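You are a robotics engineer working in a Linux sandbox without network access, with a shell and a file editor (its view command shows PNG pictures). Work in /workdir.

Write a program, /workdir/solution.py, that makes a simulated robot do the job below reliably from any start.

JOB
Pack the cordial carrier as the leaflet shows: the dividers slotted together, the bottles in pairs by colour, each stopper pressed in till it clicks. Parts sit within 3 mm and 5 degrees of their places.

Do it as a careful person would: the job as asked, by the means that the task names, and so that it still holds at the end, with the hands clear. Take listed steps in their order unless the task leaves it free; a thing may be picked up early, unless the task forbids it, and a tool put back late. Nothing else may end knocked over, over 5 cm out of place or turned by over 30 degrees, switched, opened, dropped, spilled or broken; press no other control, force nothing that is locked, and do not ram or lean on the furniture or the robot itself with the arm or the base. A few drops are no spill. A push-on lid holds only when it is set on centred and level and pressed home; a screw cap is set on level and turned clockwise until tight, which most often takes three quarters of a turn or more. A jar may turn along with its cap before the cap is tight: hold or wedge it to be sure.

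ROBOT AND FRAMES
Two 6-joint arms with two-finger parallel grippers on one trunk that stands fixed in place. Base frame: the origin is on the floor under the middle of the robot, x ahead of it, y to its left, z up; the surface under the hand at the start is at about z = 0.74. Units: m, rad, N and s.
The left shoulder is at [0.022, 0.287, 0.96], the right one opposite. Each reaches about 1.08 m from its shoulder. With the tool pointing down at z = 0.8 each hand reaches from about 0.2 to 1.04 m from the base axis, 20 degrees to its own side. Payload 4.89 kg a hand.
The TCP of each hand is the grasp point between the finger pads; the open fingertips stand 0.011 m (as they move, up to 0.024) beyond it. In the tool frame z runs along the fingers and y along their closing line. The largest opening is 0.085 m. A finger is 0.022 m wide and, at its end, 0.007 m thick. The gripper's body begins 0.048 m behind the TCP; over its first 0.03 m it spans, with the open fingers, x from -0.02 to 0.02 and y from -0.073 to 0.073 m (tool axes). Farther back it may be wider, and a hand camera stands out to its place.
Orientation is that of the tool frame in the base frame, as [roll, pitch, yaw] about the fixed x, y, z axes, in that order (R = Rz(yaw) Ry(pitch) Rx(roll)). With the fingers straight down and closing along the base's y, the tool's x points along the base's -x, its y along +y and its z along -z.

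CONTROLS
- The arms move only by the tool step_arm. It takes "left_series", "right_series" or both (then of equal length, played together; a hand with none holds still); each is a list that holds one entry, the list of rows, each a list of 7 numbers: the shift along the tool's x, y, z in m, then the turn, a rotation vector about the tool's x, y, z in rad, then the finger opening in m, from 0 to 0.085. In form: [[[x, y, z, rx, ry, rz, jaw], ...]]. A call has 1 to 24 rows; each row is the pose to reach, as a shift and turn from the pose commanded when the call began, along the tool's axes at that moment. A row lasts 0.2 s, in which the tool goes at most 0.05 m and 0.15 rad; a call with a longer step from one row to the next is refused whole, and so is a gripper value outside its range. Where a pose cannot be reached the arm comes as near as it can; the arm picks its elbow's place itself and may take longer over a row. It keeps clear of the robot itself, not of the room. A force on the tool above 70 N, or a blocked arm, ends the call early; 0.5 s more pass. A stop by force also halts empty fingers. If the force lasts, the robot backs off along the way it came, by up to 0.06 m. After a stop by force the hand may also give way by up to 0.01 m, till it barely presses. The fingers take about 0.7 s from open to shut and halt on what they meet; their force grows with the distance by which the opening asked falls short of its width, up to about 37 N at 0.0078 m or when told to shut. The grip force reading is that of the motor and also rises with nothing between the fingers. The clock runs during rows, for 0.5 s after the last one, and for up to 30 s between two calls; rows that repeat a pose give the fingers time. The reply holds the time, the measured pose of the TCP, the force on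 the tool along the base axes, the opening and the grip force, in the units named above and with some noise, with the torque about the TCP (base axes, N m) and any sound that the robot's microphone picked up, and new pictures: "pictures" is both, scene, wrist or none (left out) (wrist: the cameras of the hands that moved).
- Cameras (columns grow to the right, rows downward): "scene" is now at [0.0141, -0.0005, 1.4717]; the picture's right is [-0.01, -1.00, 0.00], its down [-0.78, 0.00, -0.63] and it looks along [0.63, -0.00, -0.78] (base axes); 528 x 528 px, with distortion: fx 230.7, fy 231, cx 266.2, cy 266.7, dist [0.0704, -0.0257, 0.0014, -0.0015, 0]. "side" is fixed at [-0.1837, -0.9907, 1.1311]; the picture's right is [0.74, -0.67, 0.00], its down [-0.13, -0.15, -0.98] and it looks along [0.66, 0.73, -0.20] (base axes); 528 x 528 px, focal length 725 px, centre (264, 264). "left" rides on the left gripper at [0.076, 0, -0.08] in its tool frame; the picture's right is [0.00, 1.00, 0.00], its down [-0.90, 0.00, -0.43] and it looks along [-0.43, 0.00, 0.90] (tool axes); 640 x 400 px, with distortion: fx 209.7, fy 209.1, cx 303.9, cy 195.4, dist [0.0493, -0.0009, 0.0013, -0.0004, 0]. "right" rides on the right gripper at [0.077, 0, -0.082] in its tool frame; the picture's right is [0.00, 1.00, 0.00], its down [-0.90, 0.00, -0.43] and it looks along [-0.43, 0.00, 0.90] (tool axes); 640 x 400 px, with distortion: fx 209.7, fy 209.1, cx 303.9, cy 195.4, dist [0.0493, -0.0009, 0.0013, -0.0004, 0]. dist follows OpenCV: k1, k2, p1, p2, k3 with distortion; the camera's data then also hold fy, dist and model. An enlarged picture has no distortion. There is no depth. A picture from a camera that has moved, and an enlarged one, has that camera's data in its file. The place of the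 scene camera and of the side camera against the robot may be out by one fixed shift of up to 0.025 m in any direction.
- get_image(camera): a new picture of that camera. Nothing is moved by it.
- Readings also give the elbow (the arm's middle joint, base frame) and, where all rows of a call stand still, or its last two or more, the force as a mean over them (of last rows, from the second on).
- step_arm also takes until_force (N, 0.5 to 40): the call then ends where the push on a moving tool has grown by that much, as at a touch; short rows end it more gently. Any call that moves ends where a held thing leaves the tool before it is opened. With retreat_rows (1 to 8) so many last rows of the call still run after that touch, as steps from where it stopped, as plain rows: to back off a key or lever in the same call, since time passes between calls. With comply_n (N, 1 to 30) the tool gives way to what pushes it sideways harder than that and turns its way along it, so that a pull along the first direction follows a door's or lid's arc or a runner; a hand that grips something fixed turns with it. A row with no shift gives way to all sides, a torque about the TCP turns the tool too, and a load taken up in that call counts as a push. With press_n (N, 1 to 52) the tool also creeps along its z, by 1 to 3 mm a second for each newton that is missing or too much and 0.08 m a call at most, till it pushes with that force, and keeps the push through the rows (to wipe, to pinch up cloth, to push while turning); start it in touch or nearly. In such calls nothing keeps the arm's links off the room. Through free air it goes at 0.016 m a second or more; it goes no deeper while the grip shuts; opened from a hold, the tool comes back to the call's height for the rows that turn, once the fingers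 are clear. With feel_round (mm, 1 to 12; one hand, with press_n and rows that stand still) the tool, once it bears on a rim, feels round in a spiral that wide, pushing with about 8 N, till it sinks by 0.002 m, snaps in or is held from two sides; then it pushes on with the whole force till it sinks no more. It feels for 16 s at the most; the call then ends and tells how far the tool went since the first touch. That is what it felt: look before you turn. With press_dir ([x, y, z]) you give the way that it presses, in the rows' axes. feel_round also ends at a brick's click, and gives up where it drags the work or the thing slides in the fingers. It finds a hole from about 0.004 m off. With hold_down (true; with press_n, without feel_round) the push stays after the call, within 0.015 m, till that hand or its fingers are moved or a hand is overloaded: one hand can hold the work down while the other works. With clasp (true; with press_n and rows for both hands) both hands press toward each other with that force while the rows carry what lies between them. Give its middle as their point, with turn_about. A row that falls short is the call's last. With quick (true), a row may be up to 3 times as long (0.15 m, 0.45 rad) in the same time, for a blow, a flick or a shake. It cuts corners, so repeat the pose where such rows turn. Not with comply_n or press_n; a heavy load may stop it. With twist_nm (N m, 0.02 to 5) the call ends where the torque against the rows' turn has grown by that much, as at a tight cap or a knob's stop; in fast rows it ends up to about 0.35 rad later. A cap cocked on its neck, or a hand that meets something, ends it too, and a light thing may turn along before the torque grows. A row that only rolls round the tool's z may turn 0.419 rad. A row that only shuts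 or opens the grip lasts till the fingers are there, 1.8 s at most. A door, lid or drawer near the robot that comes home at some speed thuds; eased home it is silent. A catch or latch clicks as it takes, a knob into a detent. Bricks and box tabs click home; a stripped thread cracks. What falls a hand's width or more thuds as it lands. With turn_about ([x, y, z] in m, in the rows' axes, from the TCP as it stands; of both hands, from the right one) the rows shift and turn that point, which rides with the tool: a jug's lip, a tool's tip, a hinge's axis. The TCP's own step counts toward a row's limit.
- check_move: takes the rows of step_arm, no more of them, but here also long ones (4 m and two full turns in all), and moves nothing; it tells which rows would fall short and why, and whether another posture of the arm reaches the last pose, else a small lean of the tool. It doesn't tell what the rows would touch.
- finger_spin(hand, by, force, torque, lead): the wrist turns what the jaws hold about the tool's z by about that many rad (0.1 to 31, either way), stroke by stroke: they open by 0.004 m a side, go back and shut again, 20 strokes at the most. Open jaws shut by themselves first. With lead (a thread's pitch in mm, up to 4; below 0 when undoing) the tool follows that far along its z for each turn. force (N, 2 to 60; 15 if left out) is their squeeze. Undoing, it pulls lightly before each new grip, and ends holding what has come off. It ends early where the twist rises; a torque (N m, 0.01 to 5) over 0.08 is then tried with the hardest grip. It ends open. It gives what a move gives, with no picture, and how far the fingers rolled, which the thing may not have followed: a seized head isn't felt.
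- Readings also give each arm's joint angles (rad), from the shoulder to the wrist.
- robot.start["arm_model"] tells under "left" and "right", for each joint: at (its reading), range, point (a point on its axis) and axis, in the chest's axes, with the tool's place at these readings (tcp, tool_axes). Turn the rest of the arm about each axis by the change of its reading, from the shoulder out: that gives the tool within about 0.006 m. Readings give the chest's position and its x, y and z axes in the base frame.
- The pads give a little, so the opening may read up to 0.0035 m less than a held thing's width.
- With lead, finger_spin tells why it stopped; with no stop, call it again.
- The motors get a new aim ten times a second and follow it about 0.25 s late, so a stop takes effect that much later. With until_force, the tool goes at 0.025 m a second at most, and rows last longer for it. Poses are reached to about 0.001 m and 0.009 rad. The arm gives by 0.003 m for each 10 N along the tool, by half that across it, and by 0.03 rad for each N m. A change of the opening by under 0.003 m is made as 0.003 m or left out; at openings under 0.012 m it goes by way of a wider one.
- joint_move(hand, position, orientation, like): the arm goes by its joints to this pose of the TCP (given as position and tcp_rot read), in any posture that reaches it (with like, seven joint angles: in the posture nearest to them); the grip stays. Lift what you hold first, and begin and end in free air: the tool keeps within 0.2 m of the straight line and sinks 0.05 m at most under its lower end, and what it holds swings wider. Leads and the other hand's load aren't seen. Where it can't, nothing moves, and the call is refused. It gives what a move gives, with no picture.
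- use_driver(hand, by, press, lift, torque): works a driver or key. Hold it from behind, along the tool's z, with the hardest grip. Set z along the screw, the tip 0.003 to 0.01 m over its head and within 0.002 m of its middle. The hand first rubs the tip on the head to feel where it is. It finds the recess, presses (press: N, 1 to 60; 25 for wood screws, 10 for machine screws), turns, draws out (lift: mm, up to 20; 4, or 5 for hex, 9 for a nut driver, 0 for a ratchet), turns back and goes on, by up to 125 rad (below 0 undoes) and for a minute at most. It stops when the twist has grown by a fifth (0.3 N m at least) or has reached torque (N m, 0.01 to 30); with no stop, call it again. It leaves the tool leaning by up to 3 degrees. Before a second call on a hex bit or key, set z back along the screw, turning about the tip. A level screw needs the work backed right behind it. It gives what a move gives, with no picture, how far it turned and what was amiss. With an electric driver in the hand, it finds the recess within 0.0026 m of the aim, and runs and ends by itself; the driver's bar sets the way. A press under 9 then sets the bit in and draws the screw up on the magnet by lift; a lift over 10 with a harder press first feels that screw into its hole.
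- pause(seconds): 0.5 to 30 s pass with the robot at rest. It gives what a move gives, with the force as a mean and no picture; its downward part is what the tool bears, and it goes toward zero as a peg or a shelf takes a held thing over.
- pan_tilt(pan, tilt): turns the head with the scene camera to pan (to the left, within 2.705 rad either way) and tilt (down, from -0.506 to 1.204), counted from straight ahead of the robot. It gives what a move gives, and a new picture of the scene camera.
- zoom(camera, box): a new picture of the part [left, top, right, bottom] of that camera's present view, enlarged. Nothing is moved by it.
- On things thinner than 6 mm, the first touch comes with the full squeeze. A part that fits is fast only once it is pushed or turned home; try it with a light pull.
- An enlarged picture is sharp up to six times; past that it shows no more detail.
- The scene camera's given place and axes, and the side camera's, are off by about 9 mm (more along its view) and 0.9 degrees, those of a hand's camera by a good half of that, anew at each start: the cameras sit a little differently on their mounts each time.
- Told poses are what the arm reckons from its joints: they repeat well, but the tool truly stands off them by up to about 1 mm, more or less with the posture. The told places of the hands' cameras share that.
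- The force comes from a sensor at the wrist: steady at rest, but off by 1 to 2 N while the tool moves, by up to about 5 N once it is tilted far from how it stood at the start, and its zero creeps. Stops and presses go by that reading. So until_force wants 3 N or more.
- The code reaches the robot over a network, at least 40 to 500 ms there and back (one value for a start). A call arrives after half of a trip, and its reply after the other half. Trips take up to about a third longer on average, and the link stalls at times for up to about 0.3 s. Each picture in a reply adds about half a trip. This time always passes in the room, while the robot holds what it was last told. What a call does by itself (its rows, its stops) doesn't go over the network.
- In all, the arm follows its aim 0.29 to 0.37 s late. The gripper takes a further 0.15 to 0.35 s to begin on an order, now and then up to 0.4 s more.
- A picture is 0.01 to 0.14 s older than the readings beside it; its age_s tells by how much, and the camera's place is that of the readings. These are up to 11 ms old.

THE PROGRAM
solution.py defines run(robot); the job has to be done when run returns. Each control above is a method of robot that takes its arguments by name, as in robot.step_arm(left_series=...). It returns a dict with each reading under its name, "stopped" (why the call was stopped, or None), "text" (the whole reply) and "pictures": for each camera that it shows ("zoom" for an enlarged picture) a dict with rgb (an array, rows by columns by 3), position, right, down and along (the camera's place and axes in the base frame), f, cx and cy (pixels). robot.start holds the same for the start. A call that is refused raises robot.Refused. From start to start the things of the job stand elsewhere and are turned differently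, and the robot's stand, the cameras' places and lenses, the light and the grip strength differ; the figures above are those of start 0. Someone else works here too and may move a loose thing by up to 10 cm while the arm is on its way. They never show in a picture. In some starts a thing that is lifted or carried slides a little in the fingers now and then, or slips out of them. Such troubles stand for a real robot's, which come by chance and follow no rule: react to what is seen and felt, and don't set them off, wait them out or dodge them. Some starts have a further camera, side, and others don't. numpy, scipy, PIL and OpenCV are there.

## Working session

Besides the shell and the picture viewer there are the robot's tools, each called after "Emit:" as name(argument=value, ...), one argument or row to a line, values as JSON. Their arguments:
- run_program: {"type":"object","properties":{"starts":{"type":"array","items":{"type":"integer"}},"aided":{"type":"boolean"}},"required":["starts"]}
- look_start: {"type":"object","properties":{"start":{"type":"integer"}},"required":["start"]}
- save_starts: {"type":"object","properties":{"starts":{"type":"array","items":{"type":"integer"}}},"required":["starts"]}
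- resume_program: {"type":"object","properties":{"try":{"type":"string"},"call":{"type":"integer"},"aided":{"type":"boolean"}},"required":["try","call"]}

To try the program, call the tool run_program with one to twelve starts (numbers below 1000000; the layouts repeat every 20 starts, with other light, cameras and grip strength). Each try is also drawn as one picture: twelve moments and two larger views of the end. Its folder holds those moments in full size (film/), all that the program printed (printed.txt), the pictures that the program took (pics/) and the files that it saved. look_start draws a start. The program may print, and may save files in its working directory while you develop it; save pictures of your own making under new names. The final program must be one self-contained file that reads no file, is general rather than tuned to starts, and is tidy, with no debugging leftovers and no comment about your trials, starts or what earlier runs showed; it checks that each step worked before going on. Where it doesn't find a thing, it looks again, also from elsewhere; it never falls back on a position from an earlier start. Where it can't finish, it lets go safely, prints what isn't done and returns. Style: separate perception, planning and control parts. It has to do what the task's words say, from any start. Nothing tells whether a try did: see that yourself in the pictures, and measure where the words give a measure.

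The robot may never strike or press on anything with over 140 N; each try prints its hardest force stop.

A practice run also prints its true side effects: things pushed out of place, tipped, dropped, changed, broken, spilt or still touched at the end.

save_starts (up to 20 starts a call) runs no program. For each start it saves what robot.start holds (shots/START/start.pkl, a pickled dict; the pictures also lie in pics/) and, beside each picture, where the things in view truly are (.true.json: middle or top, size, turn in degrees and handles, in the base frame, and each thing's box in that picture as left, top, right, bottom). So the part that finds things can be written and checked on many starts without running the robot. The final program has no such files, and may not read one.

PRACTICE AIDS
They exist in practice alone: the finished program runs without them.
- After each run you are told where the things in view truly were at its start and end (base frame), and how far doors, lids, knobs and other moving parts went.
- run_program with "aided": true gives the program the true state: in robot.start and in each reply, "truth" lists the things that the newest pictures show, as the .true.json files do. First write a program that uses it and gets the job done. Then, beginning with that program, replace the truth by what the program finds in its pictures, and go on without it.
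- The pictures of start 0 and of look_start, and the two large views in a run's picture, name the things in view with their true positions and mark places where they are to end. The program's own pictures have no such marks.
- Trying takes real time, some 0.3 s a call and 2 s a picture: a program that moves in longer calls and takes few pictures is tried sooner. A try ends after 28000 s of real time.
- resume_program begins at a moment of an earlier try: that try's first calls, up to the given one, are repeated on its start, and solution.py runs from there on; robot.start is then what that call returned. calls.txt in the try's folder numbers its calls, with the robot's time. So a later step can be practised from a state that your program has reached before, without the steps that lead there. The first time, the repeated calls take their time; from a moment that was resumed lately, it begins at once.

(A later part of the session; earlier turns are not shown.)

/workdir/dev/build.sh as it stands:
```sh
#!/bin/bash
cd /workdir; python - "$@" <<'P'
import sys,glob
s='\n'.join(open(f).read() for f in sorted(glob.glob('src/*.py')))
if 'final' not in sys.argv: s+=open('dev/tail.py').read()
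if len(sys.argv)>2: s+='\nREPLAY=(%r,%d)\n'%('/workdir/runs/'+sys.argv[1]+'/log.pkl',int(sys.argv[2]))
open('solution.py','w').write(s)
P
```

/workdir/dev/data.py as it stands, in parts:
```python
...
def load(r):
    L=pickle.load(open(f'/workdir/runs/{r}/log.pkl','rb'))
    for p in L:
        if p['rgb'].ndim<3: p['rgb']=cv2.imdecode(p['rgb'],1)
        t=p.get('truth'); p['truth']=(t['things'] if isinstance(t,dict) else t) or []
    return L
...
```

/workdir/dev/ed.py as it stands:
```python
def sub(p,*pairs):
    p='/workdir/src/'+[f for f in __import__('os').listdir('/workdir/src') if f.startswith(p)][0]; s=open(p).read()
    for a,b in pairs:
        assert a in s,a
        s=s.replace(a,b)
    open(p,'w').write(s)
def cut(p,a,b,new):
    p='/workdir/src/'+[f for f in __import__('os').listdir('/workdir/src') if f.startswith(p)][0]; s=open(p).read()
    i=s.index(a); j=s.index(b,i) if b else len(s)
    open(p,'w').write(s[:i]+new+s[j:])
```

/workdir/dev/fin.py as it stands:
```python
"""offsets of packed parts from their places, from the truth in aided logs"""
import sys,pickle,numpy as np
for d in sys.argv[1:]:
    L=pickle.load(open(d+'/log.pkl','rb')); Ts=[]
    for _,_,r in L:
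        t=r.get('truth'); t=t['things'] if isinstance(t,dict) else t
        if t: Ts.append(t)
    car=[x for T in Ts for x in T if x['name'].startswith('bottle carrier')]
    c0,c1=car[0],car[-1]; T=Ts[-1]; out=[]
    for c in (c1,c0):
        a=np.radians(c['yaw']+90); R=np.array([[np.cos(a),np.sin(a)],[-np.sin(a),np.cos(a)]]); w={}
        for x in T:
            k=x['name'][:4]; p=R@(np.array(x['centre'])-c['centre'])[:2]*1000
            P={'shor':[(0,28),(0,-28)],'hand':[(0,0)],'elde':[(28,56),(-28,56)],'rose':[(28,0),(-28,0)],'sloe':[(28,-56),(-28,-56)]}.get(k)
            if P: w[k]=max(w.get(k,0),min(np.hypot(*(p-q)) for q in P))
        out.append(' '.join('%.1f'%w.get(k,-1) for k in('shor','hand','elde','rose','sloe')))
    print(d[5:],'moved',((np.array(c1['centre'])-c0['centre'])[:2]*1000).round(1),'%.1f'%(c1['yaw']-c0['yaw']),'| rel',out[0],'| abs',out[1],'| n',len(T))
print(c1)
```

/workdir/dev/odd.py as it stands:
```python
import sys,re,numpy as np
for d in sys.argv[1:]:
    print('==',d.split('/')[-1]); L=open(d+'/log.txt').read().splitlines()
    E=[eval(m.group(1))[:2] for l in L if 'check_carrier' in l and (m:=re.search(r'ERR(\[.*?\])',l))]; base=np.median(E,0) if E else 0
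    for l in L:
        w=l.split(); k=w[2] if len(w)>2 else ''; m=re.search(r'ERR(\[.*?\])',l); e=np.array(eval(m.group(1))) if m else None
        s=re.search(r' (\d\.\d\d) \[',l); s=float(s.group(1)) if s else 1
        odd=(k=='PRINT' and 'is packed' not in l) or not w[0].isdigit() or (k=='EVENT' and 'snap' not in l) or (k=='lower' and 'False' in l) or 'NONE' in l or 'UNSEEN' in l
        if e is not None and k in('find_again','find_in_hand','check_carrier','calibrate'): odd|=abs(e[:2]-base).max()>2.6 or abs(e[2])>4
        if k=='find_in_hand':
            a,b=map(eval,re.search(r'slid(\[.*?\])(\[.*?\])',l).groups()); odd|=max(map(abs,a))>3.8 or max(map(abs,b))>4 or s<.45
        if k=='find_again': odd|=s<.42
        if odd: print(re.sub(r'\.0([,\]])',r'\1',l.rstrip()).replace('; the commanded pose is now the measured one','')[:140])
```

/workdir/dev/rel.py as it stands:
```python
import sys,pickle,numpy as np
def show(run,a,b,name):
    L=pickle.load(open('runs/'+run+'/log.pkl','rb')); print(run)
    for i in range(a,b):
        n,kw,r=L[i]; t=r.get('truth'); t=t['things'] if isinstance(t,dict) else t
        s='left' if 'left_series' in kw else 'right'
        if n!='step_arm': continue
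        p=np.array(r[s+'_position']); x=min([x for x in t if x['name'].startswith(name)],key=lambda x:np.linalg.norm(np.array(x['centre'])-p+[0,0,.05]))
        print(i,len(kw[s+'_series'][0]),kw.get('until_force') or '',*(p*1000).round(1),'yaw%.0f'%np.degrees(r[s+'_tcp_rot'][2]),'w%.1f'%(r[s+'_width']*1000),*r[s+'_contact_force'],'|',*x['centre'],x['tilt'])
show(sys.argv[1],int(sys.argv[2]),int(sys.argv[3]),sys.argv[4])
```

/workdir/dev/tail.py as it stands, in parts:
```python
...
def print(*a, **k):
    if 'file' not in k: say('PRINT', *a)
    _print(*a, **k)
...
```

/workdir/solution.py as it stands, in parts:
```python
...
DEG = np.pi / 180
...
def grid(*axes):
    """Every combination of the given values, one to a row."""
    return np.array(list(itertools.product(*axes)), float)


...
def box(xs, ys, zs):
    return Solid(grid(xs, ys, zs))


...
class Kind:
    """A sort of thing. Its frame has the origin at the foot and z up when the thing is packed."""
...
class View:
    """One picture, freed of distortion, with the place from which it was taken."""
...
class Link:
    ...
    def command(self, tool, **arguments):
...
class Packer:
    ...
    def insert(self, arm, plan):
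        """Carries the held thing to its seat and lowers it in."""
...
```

Emit:
run_program(
  starts=[61,63,65,68,69,73,74,75,78,79,82,84],
  aided=true,
)

```text
start 61: the program ran to its end; ended at 1157 s after 627 calls; force stops 0; side effects: none; picture: runs/025_start61/film.png
truly, at the start (base frame, m): short divider middle [0.79, -0.2, 0.782], turned 0.0 degrees; short divider middle [0.79, -0.26, 0.782], turned 0.0 degrees; handle divider middle [0.925, -0.28, 0.818], turned -90.0 degrees; elderflower gift bottle middle [0.741, 0.351, 0.81], turned 94.0 degrees; elderflower gift bottle middle [0.76, 0.12, 0.81], turned -90.0 degrees; rosehip gift bottle middle [0.765, 0.188, 0.81], turned 162.0 degrees; rosehip gift bottle middle [0.892, 0.196, 0.81], turned -24.0 degrees; sloe gift bottle middle [0.85, 0.348, 0.81], turned -167.0 degrees; sloe gift bottle middle [0.87, 0.12, 0.81], turned -90.0 degrees; cork stopper middle [0.646, -0.417, 0.754], turned -41.0 degrees; cork stopper middle [0.676, -0.344, 0.754], turned 141.0 degrees; cork stopper middle [0.79, -0.399, 0.769], turned -90.0 degrees; cork stopper middle [0.79, -0.341, 0.769], turned -90.0 degrees; cork stopper middle [0.826, -0.438, 0.765], turned -174.0 degrees; cork stopper middle [0.898, -0.358, 0.763], turned -89.0 degrees
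truly, at the end (base frame, m): short divider middle [0.82, -0.018, 0.79], turned 0.0 degrees; short divider middle [0.821, -0.074, 0.79], turned 0.0 degrees; handle divider middle [0.821, -0.046, 0.826], turned -90.0 degrees; elderflower gift bottle middle [0.793, 0.01, 0.818], turned 76.0 degrees; elderflower gift bottle middle [0.848, 0.01, 0.818], turned -94.0 degrees; rosehip gift bottle middle [0.792, -0.047, 0.818], turned 147.0 degrees; rosehip gift bottle middle [0.85, -0.046, 0.818], turned -38.0 degrees; sloe gift bottle middle [0.849, -0.101, 0.818], turned 165.0 degrees; sloe gift bottle middle [0.791, -0.103, 0.818], turned -112.0 degrees; cork stopper middle [0.848, 0.01, 0.877], turned -10.0 degrees; cork stopper middle [0.85, -0.046, 0.877], turned 142.0 degrees; cork stopper middle [0.793, 0.01, 0.877], turned -60.0 degrees; cork stopper middle [0.792, -0.047, 0.877], turned -77.0 degrees; cork stopper middle [0.849, -0.101, 0.877], turned -94.0 degrees; cork stopper middle [0.791, -0.103, 0.877], turned 177.0 degrees
The carrier is packed.

start 63: the program ran to its end; ended at 1039 s after 579 calls; force stops 0; side effects: none; picture: runs/025_start63/film.png
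truly, at the start (base frame, m): short divider middle [0.59, -0.1, 0.782], turned 0.0 degrees; short divider middle [0.59, -0.16, 0.782], turned 0.0 degrees; handle divider middle [0.725, -0.18, 0.818], turned -90.0 degrees; elderflower gift bottle middle [0.559, 0.438, 0.81], turned 22.0 degrees; elderflower gift bottle middle [0.553, 0.239, 0.81], turned -78.0 degrees; rosehip gift bottle middle [0.544, 0.321, 0.81], turned -179.0 degrees; rosehip gift bottle middle [0.654, 0.306, 0.81], turned 22.0 degrees; sloe gift bottle middle [0.67, 0.39, 0.81], turned -90.0 degrees; sloe gift bottle middle [0.67, 0.22, 0.81], turned -90.0 degrees; cork stopper middle [0.532, -0.328, 0.765], turned 18.0 degrees; cork stopper middle [0.45, -0.228, 0.754], turned 3.0 degrees; cork stopper middle [0.614, -0.388, 0.752], turned -55.0 degrees; cork stopper middle [0.58, -0.204, 0.765], turned 124.0 degrees; cork stopper middle [0.654, -0.335, 0.765], turned -5.0 degrees; cork stopper middle [0.66, -0.196, 0.765], turned 12.0 degrees; bottle carrier middle [0.62, 0.055, 0.786], turned -90.0 degrees
truly, at the end (base frame, m): short divider middle [0.622, 0.084, 0.79], turned 0.0 degrees; short divider middle [0.622, 0.028, 0.79], turned 0.0 degrees; handle divider middle [0.622, 0.056, 0.826], turned -90.0 degrees; elderflower gift bottle middle [0.649, 0.112, 0.818], turned -10.0 degrees; elderflower gift bottle middle [0.593, 0.112, 0.818], turned -93.0 degrees; rosehip gift bottle middle [0.649, 0.056, 0.818], turned 166.0 degrees; rosehip gift bottle middle [0.595, 0.056, 0.818], turned -8.0 degrees; sloe gift bottle middle [0.593, -0.002, 0.818], turned -120.0 degrees; sloe gift bottle middle [0.649, -0.001, 0.818], turned -105.0 degrees; cork stopper middle [0.593, 0.112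, 0.877], turned 81.0 degrees; cork stopper middle [0.649, 0.112, 0.877], turned 32.0 degrees; cork stopper middle [0.593, -0.002, 0.877], turned 79.0 degrees; cork stopper middle [0.595, 0.056, 0.877], turned -148.0 degrees; cork stopper middle [0.649, -0.001, 0.877], turned 70.0 degrees; cork stopper middle [0.649, 0.056, 0.877], turned -46.0 degrees
The carrier is packed.

start 65: the program ran to its end; ended at 1129 s after 652 calls; force stops 0; side effects: none; picture: runs/025_start65/film.png
truly, at the start (base frame, m): short divider middle [0.69, -0.15, 0.782], turned 0.0 degrees; short divider middle [0.69, -0.21, 0.782], turned 0.0 degrees; handle divider middle [0.825, -0.23, 0.818], turned -90.0 degrees; elderflower gift bottle middle [0.66, 0.34, 0.81], turned -90.0 degrees; elderflower gift bottle middle [0.637, 0.166, 0.81], turned -113.0 degrees; rosehip gift bottle middle [0.66, 0.255, 0.81], turned -90.0 degrees; rosehip gift bottle middle [0.806, 0.238, 0.81], turned 38.0 degrees; sloe gift bottle middle [0.8, 0.343, 0.81], turned -90.0 degrees; sloe gift bottle middle [0.77, 0.17, 0.81], turned -90.0 degrees; cork stopper middle [0.56, -0.38, 0.754], turned 48.0 degrees; cork stopper middle [0.577, -0.296, 0.751], turned -112.0 degrees; cork stopper middle [0.694, -0.38, 0.765], turned 50.0 degrees; cork stopper middle [0.69, -0.291, 0.769], turned -90.0 degrees; cork stopper middle [0.702, -0.448, 0.751], turned 36.0 degrees; cork stopper middle [0.744, -0.244, 0.763], turned 4.0 degrees; bottle carrier middle [0.72, 0.005, 0.786], turned -90.0 degrees
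truly, at the end (base frame, m): short divider middle [0.719, 0.032, 0.79], turned 0.0 degrees; short divider middle [0.719, -0.024, 0.79], turned 0.0 degrees; handle divider middle [0.719, 0.004, 0.826], turned -90.0 degrees; elderflower gift bottle middle [0.69, 0.059, 0.818], turned -116.0 degrees; elderflower gift bottle middle [0.747, 0.061, 0.818], turned -113.0 degrees; rosehip gift bottle middle [0.689, 0.005, 0.818], turned -105.0 degrees; rosehip gift bottle middle [0.748, 0.004, 0.818], turned 23.0 degrees; sloe gift bottle middle [0.748, -0.051, 0.818], turned -120.0 degrees; sloe gift bottle middle [0.691, -0.053, 0.818], turned -105.0 degrees; cork stopper middle [0.747, 0.061, 0.877], turned 73.0 degrees; cork stopper middle [0.691, -0.053, 0.877], turned -154.0 degrees; cork stopper middle [0.748, 0.004, 0.877], turned 128.0 degrees; cork stopper middle [0.748, -0.051, 0.877], turned -72.0 degrees; cork stopper middle [0.69, 0.059, 0.877], turned -67.0 degrees; cork stopper middle [0.689, 0.005, 0.877], turned -71.0 degrees
The carrier is packed.

start 68: the program ran to its end; ended at 1139 s after 620 calls; force stops 0; side effects: none; picture: runs/025_start68/film.png
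truly, at the start (base frame, m): short divider middle [0.59, -0.05, 0.782], turned 0.0 degrees; short divider middle [0.59, -0.11, 0.782], turned 0.0 degrees; handle divider middle [0.725, -0.13, 0.818], turned -90.0 degrees; elderflower gift bottle middle [0.572, 0.433, 0.81], turned 163.0 degrees; elderflower gift bottle middle [0.543, 0.293, 0.81], turned -6.0 degrees; rosehip gift bottle middle [0.56, 0.355, 0.81], turned -90.0 degrees; rosehip gift bottle middle [0.683, 0.37, 0.81], turned 2.0 degrees; sloe gift bottle middle [0.652, 0.473, 0.81], turned 75.0 degrees; sloe gift bottle middle [0.695, 0.261, 0.81], turned 151.0 degrees; cork stopper middle [0.473, -0.242, 0.754], turned 76.0 degrees; cork stopper middle [0.541, -0.143, 0.763], turned -180.0 degrees; cork stopper middle [0.59, -0.249, 0.769], turned -90.0 degrees; cork stopper middle [0.597, -0.147, 0.765], turned 83.0 degrees; cork stopper middle [0.653, -0.28, 0.765], turned -15.0 degrees; cork stopper middle [0.648, -0.191, 0.769], turned -90.0 degrees; bottle carrier middle [0.62, 0.105, 0.786], turned -90.0 degrees
truly, at the end (base frame, m): short divider middle [0.621, 0.133, 0.79], turned 0.0 degrees; short divider middle [0.621, 0.077, 0.79], turned 0.0 degrees; handle divider middle [0.62, 0.105, 0.826], turned -90.0 degrees; elderflower gift bottle middle [0.593, 0.163, 0.818], turned 129.0 degrees; elderflower gift bottle middle [0.649, 0.163, 0.818], turned -20.0 degrees; rosehip gift bottle middle [0.592, 0.106, 0.818], turned -120.0 degrees; rosehip gift bottle middle [0.649, 0.106, 0.818], turned -16.0 degrees; sloe gift bottle middle [0.649, 0.05, 0.818], turned 37.0 degrees; sloe gift bottle middle [0.593, 0.049, 0.818], turned 139.0 degrees; cork stopper middle [0.649, 0.163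, 0.877], turned 122.0 degrees; cork stopper middle [0.593, 0.049, 0.877], turned 119.0 degrees; cork stopper middle [0.592, 0.106, 0.877], turned -59.0 degrees; cork stopper middle [0.649, 0.106, 0.877], turned 22.0 degrees; cork stopper middle [0.649, 0.05, 0.877], turned 45.0 degrees; cork stopper middle [0.593, 0.163, 0.877], turned -75.0 degrees
The carrier is packed.

start 69: the program ran to its end; ended at 1074 s after 618 calls; force stops 0; side effects: none; picture: runs/025_start69/film.png
truly, at the start (base frame, m): short divider middle [0.74, -0.1, 0.782], turned 0.0 degrees; short divider middle [0.74, -0.16, 0.782], turned 0.0 degrees; handle divider middle [0.875, -0.18, 0.818], turned -90.0 degrees; elderflower gift bottle middle [0.694, 0.391, 0.81], turned -130.0 degrees; elderflower gift bottle middle [0.71, 0.22, 0.81], turned -90.0 degrees; rosehip gift bottle middle [0.71, 0.305, 0.81], turned -90.0 degrees; rosehip gift bottle middle [0.86, 0.293, 0.81], turned 73.0 degrees; sloe gift bottle middle [0.79, 0.407, 0.81], turned -93.0 degrees; sloe gift bottle middle [0.834, 0.202, 0.81], turned -62.0 degrees; cork stopper middle [0.63, -0.288, 0.755], turned 77.0 degrees; cork stopper middle [0.629, -0.232, 0.754], turned -139.0 degrees; cork stopper middle [0.74, -0.299, 0.769], turned -90.0 degrees; cork stopper middle [0.74, -0.241, 0.769], turned -90.0 degrees; cork stopper middle [0.844, -0.334, 0.765], turned 121.0 degrees; cork stopper middle [0.798, -0.241, 0.769], turned -90.0 degrees; bottle carrier middle [0.77, 0.055, 0.786], turned -90.0 degrees
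truly, at the end (base frame, m): short divider middle [0.771, 0.083, 0.79], turned 0.0 degrees; short divider middle [0.771, 0.027, 0.79], turned 0.0 degrees; handle divider middle [0.771, 0.055, 0.826], turned -90.0 degrees; elderflower gift bottle middle [0.741, 0.113, 0.818], turned -159.0 degrees; elderflower gift bottle middle [0.799, 0.112, 0.818], turned -91.0 degrees; rosehip gift bottle middle [0.741, 0.056, 0.818], turned -103.0 degrees; rosehip gift bottle middle [0.799, 0.056, 0.818], turned 60.0 degrees; sloe gift bottle middle [0.798, 0.0, 0.818], turned -127.0 degrees; sloe gift bottle middle [0.741, -0.001, 0.818], turned -80.0 degrees; cork stopper middle [0.741, -0.001, 0.877], turned -100.0 degrees; cork stopper middle [0.799, 0.056, 0.877], turned -138.0 degrees; cork stopper middle [0.741, 0.056, 0.877], turned -61.0 degrees; cork stopper middle [0.741, 0.113, 0.877], turned -76.0 degrees; cork stopper middle [0.799, 0.112, 0.877], turned 150.0 degrees; cork stopper middle [0.798, 0.0, 0.877], turned -76.0 degrees
The carrier is packed.

start 73: the program ran to its end; ended at 1138 s after 609 calls; force stops 0; side effects: none; picture: runs/025_start73/film.png
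truly, at the start (base frame, m): short divider middle [0.64, -0.15, 0.782], turned 0.0 degrees; short divider middle [0.64, -0.21, 0.782], turned 0.0 degrees; handle divider middle [0.775, -0.23, 0.818], turned -90.0 degrees; elderflower gift bottle middle [0.585, 0.372, 0.81], turned 67.0 degrees; elderflower gift bottle middle [0.594, 0.168, 0.81], turned 132.0 degrees; rosehip gift bottle middle [0.6, 0.273, 0.81], turned 89.0 degrees; rosehip gift bottle middle [0.692, 0.235, 0.81], turned 18.0 degrees; sloe gift bottle middle [0.748, 0.354, 0.81], turned 119.0 degrees; sloe gift bottle middle [0.688, 0.134, 0.81], turned 11.0 degrees; cork stopper middle [0.522, -0.317, 0.754], turned -4.0 degrees; cork stopper middle [0.52, -0.269, 0.752], turned 87.0 degrees; cork stopper middle [0.64, -0.349, 0.769], turned -90.0 degrees; cork stopper middle [0.64, -0.291, 0.769], turned -90.0 degrees; cork stopper middle [0.709, -0.39, 0.765], turned -150.0 degrees; cork stopper middle [0.698, -0.291, 0.769], turned -90.0 degrees; bottle carrier middle [0.67, 0.005, 0.786], turned -90.0 degrees
truly, at the end (base frame, m): short divider middle [0.672, 0.032, 0.79], turned 1.0 degrees; short divider middle [0.672, -0.024, 0.79], turned 1.0 degrees; handle divider middle [0.672, 0.004, 0.826], turned -89.0 degrees; elderflower gift bottle middle [0.698, 0.061, 0.818], turned 39.0 degrees; elderflower gift bottle middle [0.643, 0.061, 0.818], turned 121.0 degrees; rosehip gift bottle middle [0.643, 0.004, 0.818], turned 68.0 degrees; rosehip gift bottle middle [0.698, 0.005, 0.818], turned 4.0 degrees; sloe gift bottle middle [0.7, -0.051, 0.818], turned 82.0 degrees; sloe gift bottle middle [0.643, -0.052, 0.818], turned 0.0 degrees; cork stopper middle [0.698, 0.061, 0.877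], turned 40.0 degrees; cork stopper middle [0.643, -0.052, 0.877], turned -51.0 degrees; cork stopper middle [0.7, -0.051, 0.877], turned -63.0 degrees; cork stopper middle [0.643, 0.061, 0.877], turned -57.0 degrees; cork stopper middle [0.698, 0.005, 0.877], turned -87.0 degrees; cork stopper middle [0.643, 0.004, 0.877], turned -75.0 degrees
The carrier is packed.

start 74: the program ran to its end; ended at 1042 s after 604 calls; force stops 0; side effects: none; picture: runs/025_start74/film.png
truly, at the start (base frame, m): short divider middle [0.79, -0.15, 0.782], turned 0.0 degrees; short divider middle [0.79, -0.21, 0.782], turned 0.0 degrees; handle divider middle [0.925, -0.23, 0.818], turned -90.0 degrees; elderflower gift bottle middle [0.76, 0.34, 0.81], turned -90.0 degrees; elderflower gift bottle middle [0.76, 0.17, 0.81], turned -90.0 degrees; rosehip gift bottle middle [0.76, 0.255, 0.81], turned -90.0 degrees; rosehip gift bottle middle [0.87, 0.255, 0.81], turned -90.0 degrees; sloe gift bottle middle [0.888, 0.323, 0.81], turned -135.0 degrees; sloe gift bottle middle [0.87, 0.17, 0.81], turned -90.0 degrees; cork stopper middle [0.671, -0.398, 0.754], turned 97.0 degrees; cork stopper middle [0.67, -0.293, 0.754], turned -124.0 degrees; cork stopper middle [0.805, -0.441, 0.752], turned -173.0 degrees; cork stopper middle [0.79, -0.291, 0.769], turned -90.0 degrees; cork stopper middle [0.868, -0.421, 0.751], turned 27.0 degrees; cork stopper middle [0.848, -0.291, 0.769], turned -90.0 degrees
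truly, at the end (base frame, m): short divider middle [0.821, 0.032, 0.79], turned 0.0 degrees; short divider middle [0.821, -0.024, 0.79], turned 0.0 degrees; handle divider middle [0.82, 0.004, 0.826], turned -90.0 degrees; elderflower gift bottle middle [0.848, 0.061, 0.818], turned -107.0 degrees; elderflower gift bottle middle [0.793, 0.061, 0.818], turned -89.0 degrees; rosehip gift bottle middle [0.792, 0.006, 0.818], turned -104.0 degrees; rosehip gift bottle middle [0.848, 0.004, 0.818], turned -112.0 degrees; sloe gift bottle middle [0.791, -0.051, 0.818], turned -165.0 degrees; sloe gift bottle middle [0.849, -0.052, 0.818], turned -106.0 degrees; cork stopper middle [0.848, 0.061, 0.877], turned 127.0 degrees; cork stopper middle [0.848, 0.004, 0.877], turned -124.0 degrees; cork stopper middle [0.791, -0.051, 0.877], turned 147.0 degrees; cork stopper middle [0.849, -0.052, 0.877], turned -71.0 degrees; cork stopper middle [0.792, 0.006, 0.877], turned 160.0 degrees; cork stopper middle [0.793, 0.061, 0.877], turned -62.0 degrees
The carrier is packed.

start 75: the program ran to its end; ended at 1010 s after 611 calls; force stops 0; side effects: none; picture: runs/025_start75/film.png
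truly, at the start (base frame, m): short divider middle [0.74, -0.15, 0.782], turned 0.0 degrees; short divider middle [0.74, -0.21, 0.782], turned 0.0 degrees; handle divider middle [0.875, -0.23, 0.818], turned -90.0 degrees; elderflower gift bottle middle [0.693, 0.371, 0.81], turned -115.0 degrees; elderflower gift bottle middle [0.699, 0.18, 0.81], turned 49.0 degrees; rosehip gift bottle middle [0.71, 0.255, 0.81], turned -90.0 degrees; rosehip gift bottle middle [0.82, 0.255, 0.81], turned -90.0 degrees; sloe gift bottle middle [0.797, 0.329, 0.81], turned 134.0 degrees; sloe gift bottle middle [0.8, 0.185, 0.81], turned -86.0 degrees; cork stopper middle [0.583, -0.359, 0.754], turned -66.0 degrees; cork stopper middle [0.616, -0.269, 0.754], turned -62.0 degrees; cork stopper middle [0.74, -0.349, 0.769], turned -90.0 degrees; cork stopper middle [0.743, -0.244, 0.763], turned 178.0 degrees; cork stopper middle [0.781, -0.415, 0.752], turned 179.0 degrees; cork stopper middle [0.798, -0.291, 0.769], turned -90.0 degrees; bottle carrier middle [0.77, 0.005, 0.786], turned -90.0 degrees
truly, at the end (base frame, m): short divider middle [0.773, 0.032, 0.79], turned 0.0 degrees; short divider middle [0.773, -0.024, 0.79], turned 0.0 degrees; handle divider middle [0.772, 0.005, 0.826], turned -90.0 degrees; elderflower gift bottle middle [0.8, 0.061, 0.818], turned -143.0 degrees; elderflower gift bottle middle [0.745, 0.06, 0.818], turned 47.0 degrees; rosehip gift bottle middle [0.745, 0.005, 0.818], turned -105.0 degrees; rosehip gift bottle middle [0.799, 0.005, 0.818], turned -107.0 degrees; sloe gift bottle middle [0.744, -0.053, 0.818], turned 103.0 degrees; sloe gift bottle middle [0.8, -0.053, 0.818], turned -99.0 degrees; cork stopper middle [0.799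, 0.005, 0.877], turned -34.0 degrees; cork stopper middle [0.8, 0.061, 0.877], turned -33.0 degrees; cork stopper middle [0.745, 0.06, 0.877], turned -57.0 degrees; cork stopper middle [0.745, 0.005, 0.877], turned 154.0 degrees; cork stopper middle [0.744, -0.053, 0.877], turned -84.0 degrees; cork stopper middle [0.8, -0.053, 0.877], turned -71.0 degrees
The carrier is packed.

start 78: the program ran to its end; ended at 1121 s after 618 calls; force stops 0; side effects: none; picture: runs/025_start78/film.png
truly, at the start (base frame, m): short divider middle [0.59, -0.05, 0.782], turned 0.0 degrees; short divider middle [0.59, -0.11, 0.782], turned 0.0 degrees; handle divider middle [0.725, -0.13, 0.818], turned -90.0 degrees; elderflower gift bottle middle [0.541, 0.571, 0.763], turned 0.0 degrees; elderflower gift bottle middle [0.539, 0.268, 0.81], turned 127.0 degrees; rosehip gift bottle middle [0.56, 0.355, 0.81], turned -90.0 degrees; rosehip gift bottle middle [0.7, 0.342, 0.81], turned 9.0 degrees; sloe gift bottle middle [0.64, 0.436, 0.81], turned -120.0 degrees; sloe gift bottle middle [0.698, 0.272, 0.81], turned -118.0 degrees; cork stopper middle [0.472, -0.305, 0.754], turned -108.0 degrees; cork stopper middle [0.475, -0.168, 0.751], turned 74.0 degrees; cork stopper middle [0.59, -0.249, 0.769], turned -90.0 degrees; cork stopper middle [0.59, -0.191, 0.769], turned -90.0 degrees; cork stopper middle [0.658, -0.304, 0.754], turned -68.0 degrees; cork stopper middle [0.657, -0.144, 0.763], turned -7.0 degrees; bottle carrier middle [0.62, 0.105, 0.786], turned -90.0 degrees
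truly, at the end (base frame, m): short divider middle [0.62, 0.133, 0.79], turned 0.0 degrees; short divider middle [0.621, 0.077, 0.79], turned 1.0 degrees; handle divider middle [0.62, 0.105, 0.826], turned -90.0 degrees; elderflower gift bottle middle [0.593, 0.161, 0.818], turned -100.0 degrees; elderflower gift bottle middle [0.648, 0.162, 0.818], turned 113.0 degrees; rosehip gift bottle middle [0.592, 0.104, 0.818], turned -119.0 degrees; rosehip gift bottle middle [0.649, 0.105, 0.818], turned -4.0 degrees; sloe gift bottle middle [0.649, 0.05, 0.818], turned -161.0 degrees; sloe gift bottle middle [0.592, 0.049, 0.818], turned -132.0 degrees; cork stopper middle [0.648, 0.162, 0.877], turned -94.0 degrees; cork stopper middle [0.592, 0.049, 0.877], turned -62.0 degrees; cork stopper middle [0.649, 0.05, 0.877], turned -75.0 degrees; cork stopper middle [0.593, 0.161, 0.877], turned -59.0 degrees; cork stopper middle [0.649, 0.105, 0.877], turned -40.0 degrees; cork stopper middle [0.592, 0.104, 0.877], turned -137.0 degrees
The carrier is packed.

start 79: the program ran to its end; ended at 1206 s after 608 calls; force stops 0; side effects: none; picture: runs/025_start79/film.png
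truly, at the start (base frame, m): short divider middle [0.79, -0.15, 0.782], turned 0.0 degrees; short divider middle [0.79, -0.21, 0.782], turned 0.0 degrees; handle divider middle [0.925, -0.23, 0.818], turned -90.0 degrees; elderflower gift bottle middle [0.775, 0.473, 0.763], turned -179.0 degrees; elderflower gift bottle middle [0.744, 0.192, 0.81], turned -4.0 degrees; rosehip gift bottle middle [0.76, 0.255, 0.81], turned -90.0 degrees; rosehip gift bottle middle [0.87, 0.255, 0.81], turned -90.0 degrees; sloe gift bottle middle [0.87, 0.34, 0.81], turned -90.0 degrees; sloe gift bottle middle [0.87, 0.17, 0.81], turned -90.0 degrees; cork stopper middle [0.699, -0.324, 0.765], turned 158.0 degrees; cork stopper middle [0.669, -0.249, 0.754], turned -30.0 degrees; cork stopper middle [0.799, -0.39, 0.765], turned 95.0 degrees; cork stopper middle [0.79, -0.291, 0.769], turned -90.0 degrees; cork stopper middle [0.848, -0.349, 0.769], turned -90.0 degrees; cork stopper middle [0.848, -0.291, 0.769], turned -90.0 degrees; bottle carrier middle [0.82, 0.005, 0.786], turned -90.0 degrees
truly, at the end (base frame, m): short divider middle [0.82, 0.031, 0.79], turned -1.0 degrees; short divider middle [0.819, -0.025, 0.79], turned -1.0 degrees; handle divider middle [0.82, 0.003, 0.826], turned -91.0 degrees; elderflower gift bottle middle [0.793, 0.06, 0.818], turned 141.0 degrees; elderflower gift bottle middle [0.847, 0.059, 0.818], turned -7.0 degrees; rosehip gift bottle middle [0.847, 0.004, 0.818], turned -105.0 degrees; rosehip gift bottle middle [0.792, 0.004, 0.818], turned -106.0 degrees; sloe gift bottle middle [0.79, -0.053, 0.818], turned -119.0 degrees; sloe gift bottle middle [0.847, -0.053, 0.818], turned -106.0 degrees; cork stopper middle [0.847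, 0.004, 0.877], turned 159.0 degrees; cork stopper middle [0.847, 0.059, 0.877], turned -1.0 degrees; cork stopper middle [0.847, -0.053, 0.877], turned 169.0 degrees; cork stopper middle [0.792, 0.004, 0.877], turned -77.0 degrees; cork stopper middle [0.793, 0.06, 0.877], turned -64.0 degrees; cork stopper middle [0.79, -0.053, 0.877], turned -75.0 degrees
The carrier is packed.

start 82: the program ran to its end; ended at 1362 s after 712 calls; force stops 0; side effects: none; picture: runs/025_start82/film.png
truly, at the start (base frame, m): short divider middle [0.69, -0.2, 0.782], turned 0.0 degrees; short divider middle [0.69, -0.26, 0.782], turned 0.0 degrees; handle divider middle [0.825, -0.28, 0.818], turned -90.0 degrees; elderflower gift bottle middle [0.671, 0.318, 0.81], turned -69.0 degrees; elderflower gift bottle middle [0.645, 0.134, 0.81], turned -99.0 degrees; rosehip gift bottle middle [0.66, 0.205, 0.81], turned -90.0 degrees; rosehip gift bottle middle [0.735, 0.215, 0.81], turned -47.0 degrees; sloe gift bottle middle [0.77, 0.29, 0.81], turned -90.0 degrees; sloe gift bottle middle [0.77, 0.12, 0.81], turned -90.0 degrees; cork stopper middle [0.563, -0.427, 0.754], turned -65.0 degrees; cork stopper middle [0.641, -0.305, 0.765], turned 149.0 degrees; cork stopper middle [0.696, -0.493, 0.754], turned 124.0 degrees; cork stopper middle [0.69, -0.341, 0.769], turned -90.0 degrees; cork stopper middle [0.797, -0.396, 0.763], turned 88.0 degrees; cork stopper middle [0.748, -0.341, 0.769], turned -90.0 degrees; bottle carrier middle [0.72, -0.045, 0.786], turned -90.0 degrees
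truly, at the end (base frame, m): short divider middle [0.721, -0.019, 0.79], turned 0.0 degrees; short divider middle [0.722, -0.075, 0.79], turned 0.0 degrees; handle divider middle [0.721, -0.047, 0.826], turned -90.0 degrees; elderflower gift bottle middle [0.748, 0.01, 0.818], turned -86.0 degrees; elderflower gift bottle middle [0.694, 0.01, 0.818], turned -112.0 degrees; rosehip gift bottle middle [0.691, -0.047, 0.818], turned -105.0 degrees; rosehip gift bottle middle [0.749, -0.046, 0.818], turned -67.0 degrees; sloe gift bottle middle [0.692, -0.103, 0.818], turned -120.0 degrees; sloe gift bottle middle [0.749, -0.102, 0.818], turned -105.0 degrees; cork stopper middle [0.691, -0.047, 0.877], turned 40.0 degrees; cork stopper middle [0.748, 0.01, 0.877], turned -103.0 degrees; cork stopper middle [0.692, -0.103, 0.877], turned -47.0 degrees; cork stopper middle [0.749, -0.102, 0.877], turned -73.0 degrees; cork stopper middle [0.694, 0.01, 0.877], turned -162.0 degrees; cork stopper middle [0.749, -0.046, 0.877], turned -76.0 degrees
The carrier is packed.

start 84: the program ran to its end; ended at 1168 s after 696 calls; force stops 0; side effects: none; picture: runs/025_start84/film.png
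truly, at the start (base frame, m): short divider middle [0.59, -0.25, 0.782], turned 0.0 degrees; short divider middle [0.59, -0.31, 0.782], turned 0.0 degrees; handle divider middle [0.725, -0.33, 0.818], turned -90.0 degrees; elderflower gift bottle middle [0.578, 0.297, 0.81], turned -58.0 degrees; elderflower gift bottle middle [0.56, 0.07, 0.81], turned -90.0 degrees; rosehip gift bottle middle [0.56, 0.155, 0.81], turned -90.0 degrees; rosehip gift bottle middle [0.654, 0.198, 0.81], turned 30.0 degrees; sloe gift bottle middle [0.666, 0.38, 0.763], turned -179.0 degrees; sloe gift bottle middle [0.683, 0.105, 0.81], turned -45.0 degrees; cork stopper middle [0.455, -0.447, 0.754], turned -180.0 degrees; cork stopper middle [0.498, -0.347, 0.765], turned -101.0 degrees; cork stopper middle [0.583, -0.491, 0.765], turned 165.0 degrees; cork stopper middle [0.627, -0.349, 0.765], turned 65.0 degrees; cork stopper middle [0.642, -0.504, 0.754], turned 26.0 degrees; cork stopper middle [0.686, -0.392, 0.765], turned -139.0 degrees; bottle carrier middle [0.62, -0.095, 0.786], turned -90.0 degrees
truly, at the end (base frame, m): short divider middle [0.621, -0.067, 0.79], turned 0.0 degrees; short divider middle [0.621, -0.123, 0.79], turned 0.0 degrees; handle divider middle [0.62, -0.095, 0.826], turned -90.0 degrees; elderflower gift bottle middle [0.647, -0.038, 0.818], turned -83.0 degrees; elderflower gift bottle middle [0.591, -0.039, 0.818], turned -102.0 degrees; rosehip gift bottle middle [0.648, -0.093, 0.818], turned -104.0 degrees; rosehip gift bottle middle [0.592, -0.095, 0.818], turned 3.0 degrees; sloe gift bottle middle [0.591, -0.152, 0.818], turned 33.0 degrees; sloe gift bottle middle [0.648, -0.15, 0.818], turned -63.0 degrees; cork stopper middle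 [0.647, -0.038, 0.877], turned -134.0 degrees; cork stopper middle [0.591, -0.152, 0.877], turned -141.0 degrees; cork stopper middle [0.648, -0.15, 0.877], turned -134.0 degrees; cork stopper middle [0.592, -0.095, 0.877], turned 109.0 degrees; cork stopper middle [0.591, -0.039, 0.877], turned 71.0 degrees; cork stopper middle [0.648, -0.093, 0.877], turned -141.0 degrees
stopper of the far yellow bottle: the fingers did not shut on the stopper as they should
The carrier is packed.
```

```bash
cd /workdir && python dev/fin.py runs/025_* | head -12; python dev/odd.py runs/025_* | cut -c1-260 | head -70
```

```text
025_start61 moved [ 0. -1.] 0.0 | rel 1.0 1.0 1.0 2.0 1.4 | abs 1.4 1.4 1.4 2.2 2.2 | n 15
025_start63 moved [2. 1.] 0.0 | rel 0.0 0.0 1.0 1.0 2.2 | abs 2.2 2.2 1.4 3.2 1.4 | n 15
025_start65 moved [-1. -1.] 0.0 | rel 0.0 0.0 1.4 2.2 1.4 | abs 1.4 1.4 2.8 3.0 2.2 | n 15
025_start68 moved [1. 0.] 0.0 | rel 0.0 1.0 2.0 1.4 1.0 | abs 1.0 0.0 2.2 1.4 1.4 | n 15
025_start69 moved [1. 1.] 0.0 | rel 1.0 1.0 2.2 2.0 2.2 | abs 1.0 1.0 2.2 1.4 1.0 | n 15
025_start73 moved [ 2. -1.] 1.0 | rel 0.5 0.0 1.5 2.1 2.0 | abs 2.2 2.2 1.0 1.4 2.0 | n 15
025_start74 moved [ 1. -1.] 0.0 | rel 0.0 1.0 1.4 2.2 2.2 | abs 1.4 1.0 1.0 1.0 1.4 | n 15
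025_start75 moved [ 2. -1.] 0.0 | rel 1.0 1.0 1.0 1.4 1.0 | abs 3.2 2.0 3.2 3.0 2.8 | n 15
025_start78 moved [1. 0.] 0.0 | rel 1.0 1.0 1.4 1.4 1.0 | abs 1.0 0.0 1.0 1.0 1.4 | n 15
025_start79 moved [-1. -1.] -1.0 | rel 1.1 1.4 1.1 1.1 1.5 | abs 2.2 2.0 2.2 1.4 2.8 | n 15
025_start82 moved [ 1. -2.] 0.0 | rel 1.0 0.0 1.4 2.0 1.0 | abs 2.8 2.2 2.2 2.2 2.0 | n 15
025_start84 moved [1. 0.] 0.0 | rel 0.0 1.0 2.2 2.2 2.2 | abs 1.0 0.0 1.4 2.0 1.4 | n 15
== 025_start61
== 025_start63
== 025_start65
139 215 lower False [-0.1,0.6,6.8]
145 223 find_in_hand short  0.80 [719,30.8,874.4] t1 ERR[0,-1.2,1.4] T0 slid[-1.8,0.1,-5.7][-0.2,0.5,-0.4]
522 887 lower False [0.1,-0.9,12.8]
== 025_start68
592 1084 lower False [-0.4,-0.6,13.2]
597 1092 lower False [-0.4,-0.2,12.8]
== 025_start69
== 025_start73
== 025_start74
573 985 lower False [0,0.2,12.7]
578 993 lower False [-0.5,0.1,12.6]
586 1004 lower False [-0.2,-0.1,12.7]
== 025_start75
== 025_start78
== 025_start79
== 025_start82
== 025_start84
419 688 PRINT stopper of the far yellow bottle: the fingers did not shut on the stopper as they should
```

```bash
cd /workdir && cat > dev/carmove.py <<'P'
import sys,pickle,numpy as np
for d in sys.argv[1:]:
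    L=pickle.load(open(d+'/log.pkl','rb')); prev=None; out=[]
    for i,(n,kw,r) in enumerate(L):
        t=r.get('truth'); t=t['things'] if isinstance(t,dict) else t
        c=[x for x in t or [] if x['name'].startswith('bottle carrier')]
        if not c: continue
        v=np.r_[np.array(c[0]['centre'][:2])*1000,c[0]['yaw']].round()
        if prev is not None and (v!=prev).any():
            s='left' if 'left_series' in kw else 'right'
            out.append('%d%s:%s F%s z%d'%(i,s[0],','.join('%d'%x for x in v-prev),','.join('%.0f'%x for x in r[s+'_contact_force']),r[s+'_position'][2]*1000))
        prev=v
    print(d[9:],' | '.join(out).replace('-0','0'))
P
python dev/carmove.py runs/025_start{63,65,73,75,79,82} | cut -c1-900
```

```text
start63 191r:1,0,0 F-1,0,-1 z910 | 466r:1,0,0 F-1,-1,2 z914 | 576r:0,1,0 F-2,-1,3 z914
start65 152r:-1,0,0 F0,0,2 z829 | 180r:0,-1,0 F0,0,0 z844 | 181r:-1,0,0 F-1,0,2 z824 | 487r:1,0,0 F0,0,2 z904
start73 139r:0,-1,0 F0,0,0 z844 | 194r:1,0,0 F0,0,0 z908 | 195r:0,0,1 F0,-1,1 z886 | 395r:0,0,-1 F-1,-1,4 z913 | 431r:0,0,1 F-1,-2,4 z913 | 606l:1,0,0 F-2,0,2 z914
start75 137r:1,0,0 F0,0,0 z845 | 138r:0,-1,0 F0,0,1 z824 | 426r:1,0,0 F-1,0,4 z914 | 452r:-1,0,0 F0,0,1 z899 | 465r:1,0,0 F0,-1,3 z914
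start79 135r:0,-1,0 F0,0,1 z845 | 186r:-1,-1,-1 F-1,0,-1 z908 | 567r:0,1,0 F-2,0,3 z914 | 593r:0,-1,0 F-1,1,1 z904 | 604r:0,1,0 F-2,1,2 z915
start82 134r:0,-1,0 F0,1,0 z846 | 165r:0,-1,0 F0,0,0 z846 | 472r:1,0,0 F-1,0,4 z914
```

```bash
cd /workdir && awk '$1>=405 && $1<=440' runs/025_start84/log.txt | cut -c1-200; python dev/rel.py 025_start84 410 420 cork; grep -h PRINT runs/01[4-9]*/log.txt runs/02*/log.txt | cut -d' ' -f4- | grep -v packed | sed 's/^[^:]*: //' | sort | uniq -c
```

```text
406 651 find_again purple 0.74 [591.1,-153.2,818.7] t0 ERR[0.1,-1.2,0.7] T0 moved[-1.0,-0.9,-0.1] fill 0.53 
406 651 check_mouth near_purp off[-1.0,-0.9] true[-1.0,-1.0] free 
406 651 plan_step stopper of the far yellow bottle right [-14.0,-0.0,0.0]>[15.0,-0.0,0.0] cost 0.0 (9s)
413 676 find_again stoppe 0.81 [498.8,-347.1,764.1] t0 ERR[0.8,-0.1,-0.9] T0 moved[0.5,0.6,0.2] fill 0.90 
419 688 PRINT stopper of the far yellow bottle: the fingers did not shut on the stopper as they should
426 698 search stopper 0.64 0.63 0.57 0.52 0.50 0.47 (7s)
434 711 examine stoppe 0.62 [455.0,-447.7,753.2] t0 ERR[0.0,-0.7,-0.8] T0
434 711 examine stoppe 0.57 [582.8,-491.6,765.4] t0 ERR[-0.2,-0.6,0.4] T0
025_start84
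410 9  499.1 -348.0 830.5 yaw166 w20.0 -0.3 -0.1 0.9 | 0.498 -0.347 0.765 0
411 2  499.1 -348.0 830.5 yaw166 w38.9 -0.8 0.0 0.6 | 0.498 -0.347 0.765 0
413 2  498.1 -347.0 830.3 yaw166 w38.9 -0.8 -0.4 0.7 | 0.498 -0.347 0.765 0
414 2  499.3 -347.0 830.4 yaw166 w38.9 -0.7 0.1 0.8 | 0.498 -0.347 0.765 0
415 19 7 498.8 -347.1 785.8 yaw166 w38.9 -0.3 0.3 1.3 | 0.583 -0.336 0.762 67
416 2  498.8 -347.1 785.8 yaw166 w0.0 -0.5 0.2 1.1 | 0.583 -0.336 0.762 67
417 2  498.8 -347.1 785.8 yaw166 w38.9 -0.8 0.0 1.2 | 0.583 -0.336 0.762 67
418 6  498.5 -346.9 830.6 yaw166 w38.9 0.1 -0.7 -0.2 | 0.583 -0.336 0.762 67
419 8  498.0 -347.8 1035.1 yaw166 w38.9 -0.7 -0.2 -0.2 | 0.583 -0.336 0.762 67
      3 it is not in its bottle
     19 no stopper that could be taken is in sight
      2 stopper of the near purple bottle
      1 the fingers did not shut on the stopper as they should
      1 the purple bottle slipped out of the fingers
      1 the right hand was stopped: stopped in row 3 (right hand): the held thing left the tool; the commanded pose is now the measured one
      3 the short divider slipped out of the fingers
      6 the stopper is no longer where it was
      4 the stopper slipped out of the fingers
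      1 the yellow bottle slipped out of the fingers
```

```bash
cd /workdir && cat src/a_geometry.py; bash dev/build.sh final; python - <<'P'
import ast,re
s=open('solution.py').read(); t=ast.parse(s)
names=set()
for n in ast.walk(t):
    if isinstance(n,(ast.FunctionDef,ast.ClassDef)): names.add(n.name)
    if isinstance(n,ast.Name) and isinstance(n.ctx,ast.Store): names.add(n.id)
    if isinstance(n,ast.Attribute) and isinstance(n.ctx,ast.Store): names.add(n.attr)
    if isinstance(n,ast.alias): names.add((n.asname or n.name).split('.')[0])
    if isinstance(n,ast.arg): names.add(n.arg)
print([n for n in names if len(re.findall(r'\b'+n+r'\b',s))<2])
for f in ast.walk(t):
    if isinstance(f,ast.FunctionDef):
        st={n.id for n in ast.walk(f) if isinstance(n,ast.Name) and isinstance(n.ctx,ast.Store)}|{a.arg for a in f.args.args}
        ld={n.id for n in ast.walk(f) if isinstance(n,ast.Name) and isinstance(n.ctx,ast.Load)}
        u=st-ld-{'_','self'}
        if u: print(f.name,u)
P
```

```text
"""Packs the cordial carrier as its leaflet shows.

Two short dividers and the handle are slotted in, then the bottles in pairs by
colour, then each stopper is pressed in till it clicks.

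The file has these parts: geometry, models of the things, perception, planning,
control, and the job that ties them together. Poses are 4x4 matrices in the base
frame, in metres; the sizes of things are written in millimetres.
"""
import itertools
from collections import Counter
from dataclasses import dataclass, field, replace

import cv2
import numpy as np
from scipy.ndimage import maximum_filter, maximum_filter1d
from scipy.spatial import ConvexHull
from scipy.spatial.transform import Rotation

MM = 1e-3
DEG = np.pi / 180


# ------------------------------------------------------------------ geometry

def frame(position=(0, 0, 0), yaw=0.0, pitch=0.0, roll=0.0):
    """The pose with this position and the turn Rz(yaw) Ry(pitch) Rx(roll); takes arrays too."""
    position = np.asarray(position, float)
    pose = np.zeros(np.broadcast(position[..., 0], yaw, pitch, roll).shape + (4, 4))
    cy, sy, cp, sp, cr, sr = (f(a) for a in (yaw, pitch, roll) for f in (np.cos, np.sin))
    rows = ((cy * cp, cy * sp * sr - sy * cr, cy * sp * cr + sy * sr),
            (sy * cp, sy * sp * sr + cy * cr, sy * sp * cr - cy * sr),
            (-sp, cp * sr, cp * cr))
    for i, j in itertools.product(range(3), repeat=2):
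        pose[..., i, j] = rows[i][j]
    pose[..., :3, 3] = position
    pose[..., 3, 3] = 1
    return pose


def angles(pose):
    """Yaw, pitch and roll of a pose, as frame() takes them."""
    return np.stack([np.arctan2(pose[..., 1, 0], pose[..., 0, 0]),
                     np.arcsin(np.clip(-pose[..., 2, 0], -1, 1)),
                     np.arctan2(pose[..., 2, 1], pose[..., 2, 2])], -1)


def twist(shift, turn):
    """The pose with this shift and this rotation vector."""
    pose = frame(shift)
    pose[:3, :3] = Rotation.from_rotvec(turn).as_matrix()
    return pose


def shifted(pose, by):
    moved = pose.copy()
    moved[..., :3, 3] += by
    return moved


def raised(pose, by):
    return shifted(pose, (0, 0, by))


def inverse(pose):
    return np.linalg.inv(pose)


def transform(pose, points):
    """Points given in the frame of a pose, or of each of many, in the outer frame."""
    points = np.asarray(points, float)
    origin = pose[..., :3, 3] if points.ndim == 1 else pose[..., None, :3, 3]
    return points @ np.swapaxes(pose[..., :3, :3], -1, -2) + origin


def length(vectors):
    return np.linalg.norm(vectors, axis=-1)


def unit(vectors):
    return vectors / np.maximum(length(vectors)[..., None], 1e-12)


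def wrap(angle):
    return (angle + np.pi) % (2 * np.pi) - np.pi


def tilt(pose):
    """The angle between a pose's z axis and the vertical."""
    return np.arccos(np.clip(pose[..., 2, 2], -1, 1))


def levelled(pose):
    """The pose turned about its own z till its y axis is level."""
    return frame(pose[:3, 3], np.arctan2(pose[1, 2], pose[0, 2]), tilt(pose))


def grid(*axes):
    """Every combination of the given values, one to a row."""
    return np.array(list(itertools.product(*axes)), float)


COMPASS = unit(np.delete(grid(*[(-1, 0, 1)] * 3), 13, 0))


class Solid:
    """A convex body, given by its corners in millimetres."""

    def __init__(self, corners):
        self.corners = np.asarray(corners, float) * MM
        bevels = np.c_[COMPASS, -(self.corners @ COMPASS.T).max(0)]
        self.planes = np.unique(np.r_[ConvexHull(self.corners).equations, bevels].round(6), axis=0)
        self.middle = (self.corners.min(0) + self.corners.max(0)) / 2
        self.radius = length(self.corners - self.middle).max()

    def distance(self, points):
        """How far points are outside the body at least; below zero inside it."""
        return (points @ self.planes[:, :3].T + self.planes[:, 3]).max(-1)

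    def blocks(self, eye, points):
        """Whether the body stands between the eye and each of the points."""
        start = self.planes[:, :3] @ eye + self.planes[:, 3]
        slope = (points - eye) @ self.planes[:, :3].T
        cross = -start / np.where(slope == 0, 1e-12, slope)
        enter = np.where(slope < 0, cross, 0).max(-1)
        leave = np.where(slope >= 0, cross, 1).min(-1)
        return (np.minimum(leave, 1) - enter) * length(points - eye) > 0.3 * MM


def box(xs, ys, zs):
    return Solid(grid(xs, ys, zs))


def plate(*profile):
    """A 6 mm board in the x-z plane, symmetric about z; the profile lists (half width, height)."""
    return Solid([(side * x, y, z) for x, z in profile for side in (-1, 1) for y in (-3, 3)])


def lathe(*profile, sides=32):
    """A body of revolution about z; the profile lists (radius, height)."""
    around = np.arange(sides) * 2 * np.pi / sides
    return Solid([(r * np.cos(a), r * np.sin(a), z) for r, z in profile for a in around])

['__post_init__', 'run', '__call__']
```

```bash
cd /workdir && python - <<'P'
import sys; sys.path.insert(0,'dev')
from ed import sub
sub('b',('''    return Kind("pads", tuple((pad, dark) for pad in pads), tuple(pads)), [*backs, box((-20, 20), (-60, 60), (tip + 35, 60))]
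''','''    backs.append(box((-20, 20), (-60, 60), (tip + 35, 60)))
    return Kind("pads", tuple((pad, dark) for pad in pads), tuple(pads)), backs
'''))
sub('d',('''    yaws, pitches, ahead, aside = DEG * grid(range(-180, 180, 15), range(-32, 25, 8), (3, 10, 17), (-20, -10, 0, 10, 20)).T
''','''    choices = grid(range(-180, 180, 15), range(-32, 25, 8), (3, 10, 17), range(-20, 21, 10))
    yaws, pitches, ahead, aside = choices.T * DEG
'''))
sub('e',('''        return View(self.link.command("zoom", camera=self.name, box=frame_box)["pictures"]["zoom"], self.camera, screens)
''','''        reply = self.link.command("zoom", camera=self.name, box=frame_box)
        return View(reply["pictures"]["zoom"], self.camera, screens)
'''))
P
bash dev/build.sh final; awk 'length>120' solution.py; python -c "import solution"; grep -n -i "truth\|open(\|pickle\|start [0-9]\|trial" solution.py; md5sum solution.py; cp solution.py dev/final_v1.py
```

```text
a0edbea2fbee2408fffbe38ac0cc38bb  solution.py
```

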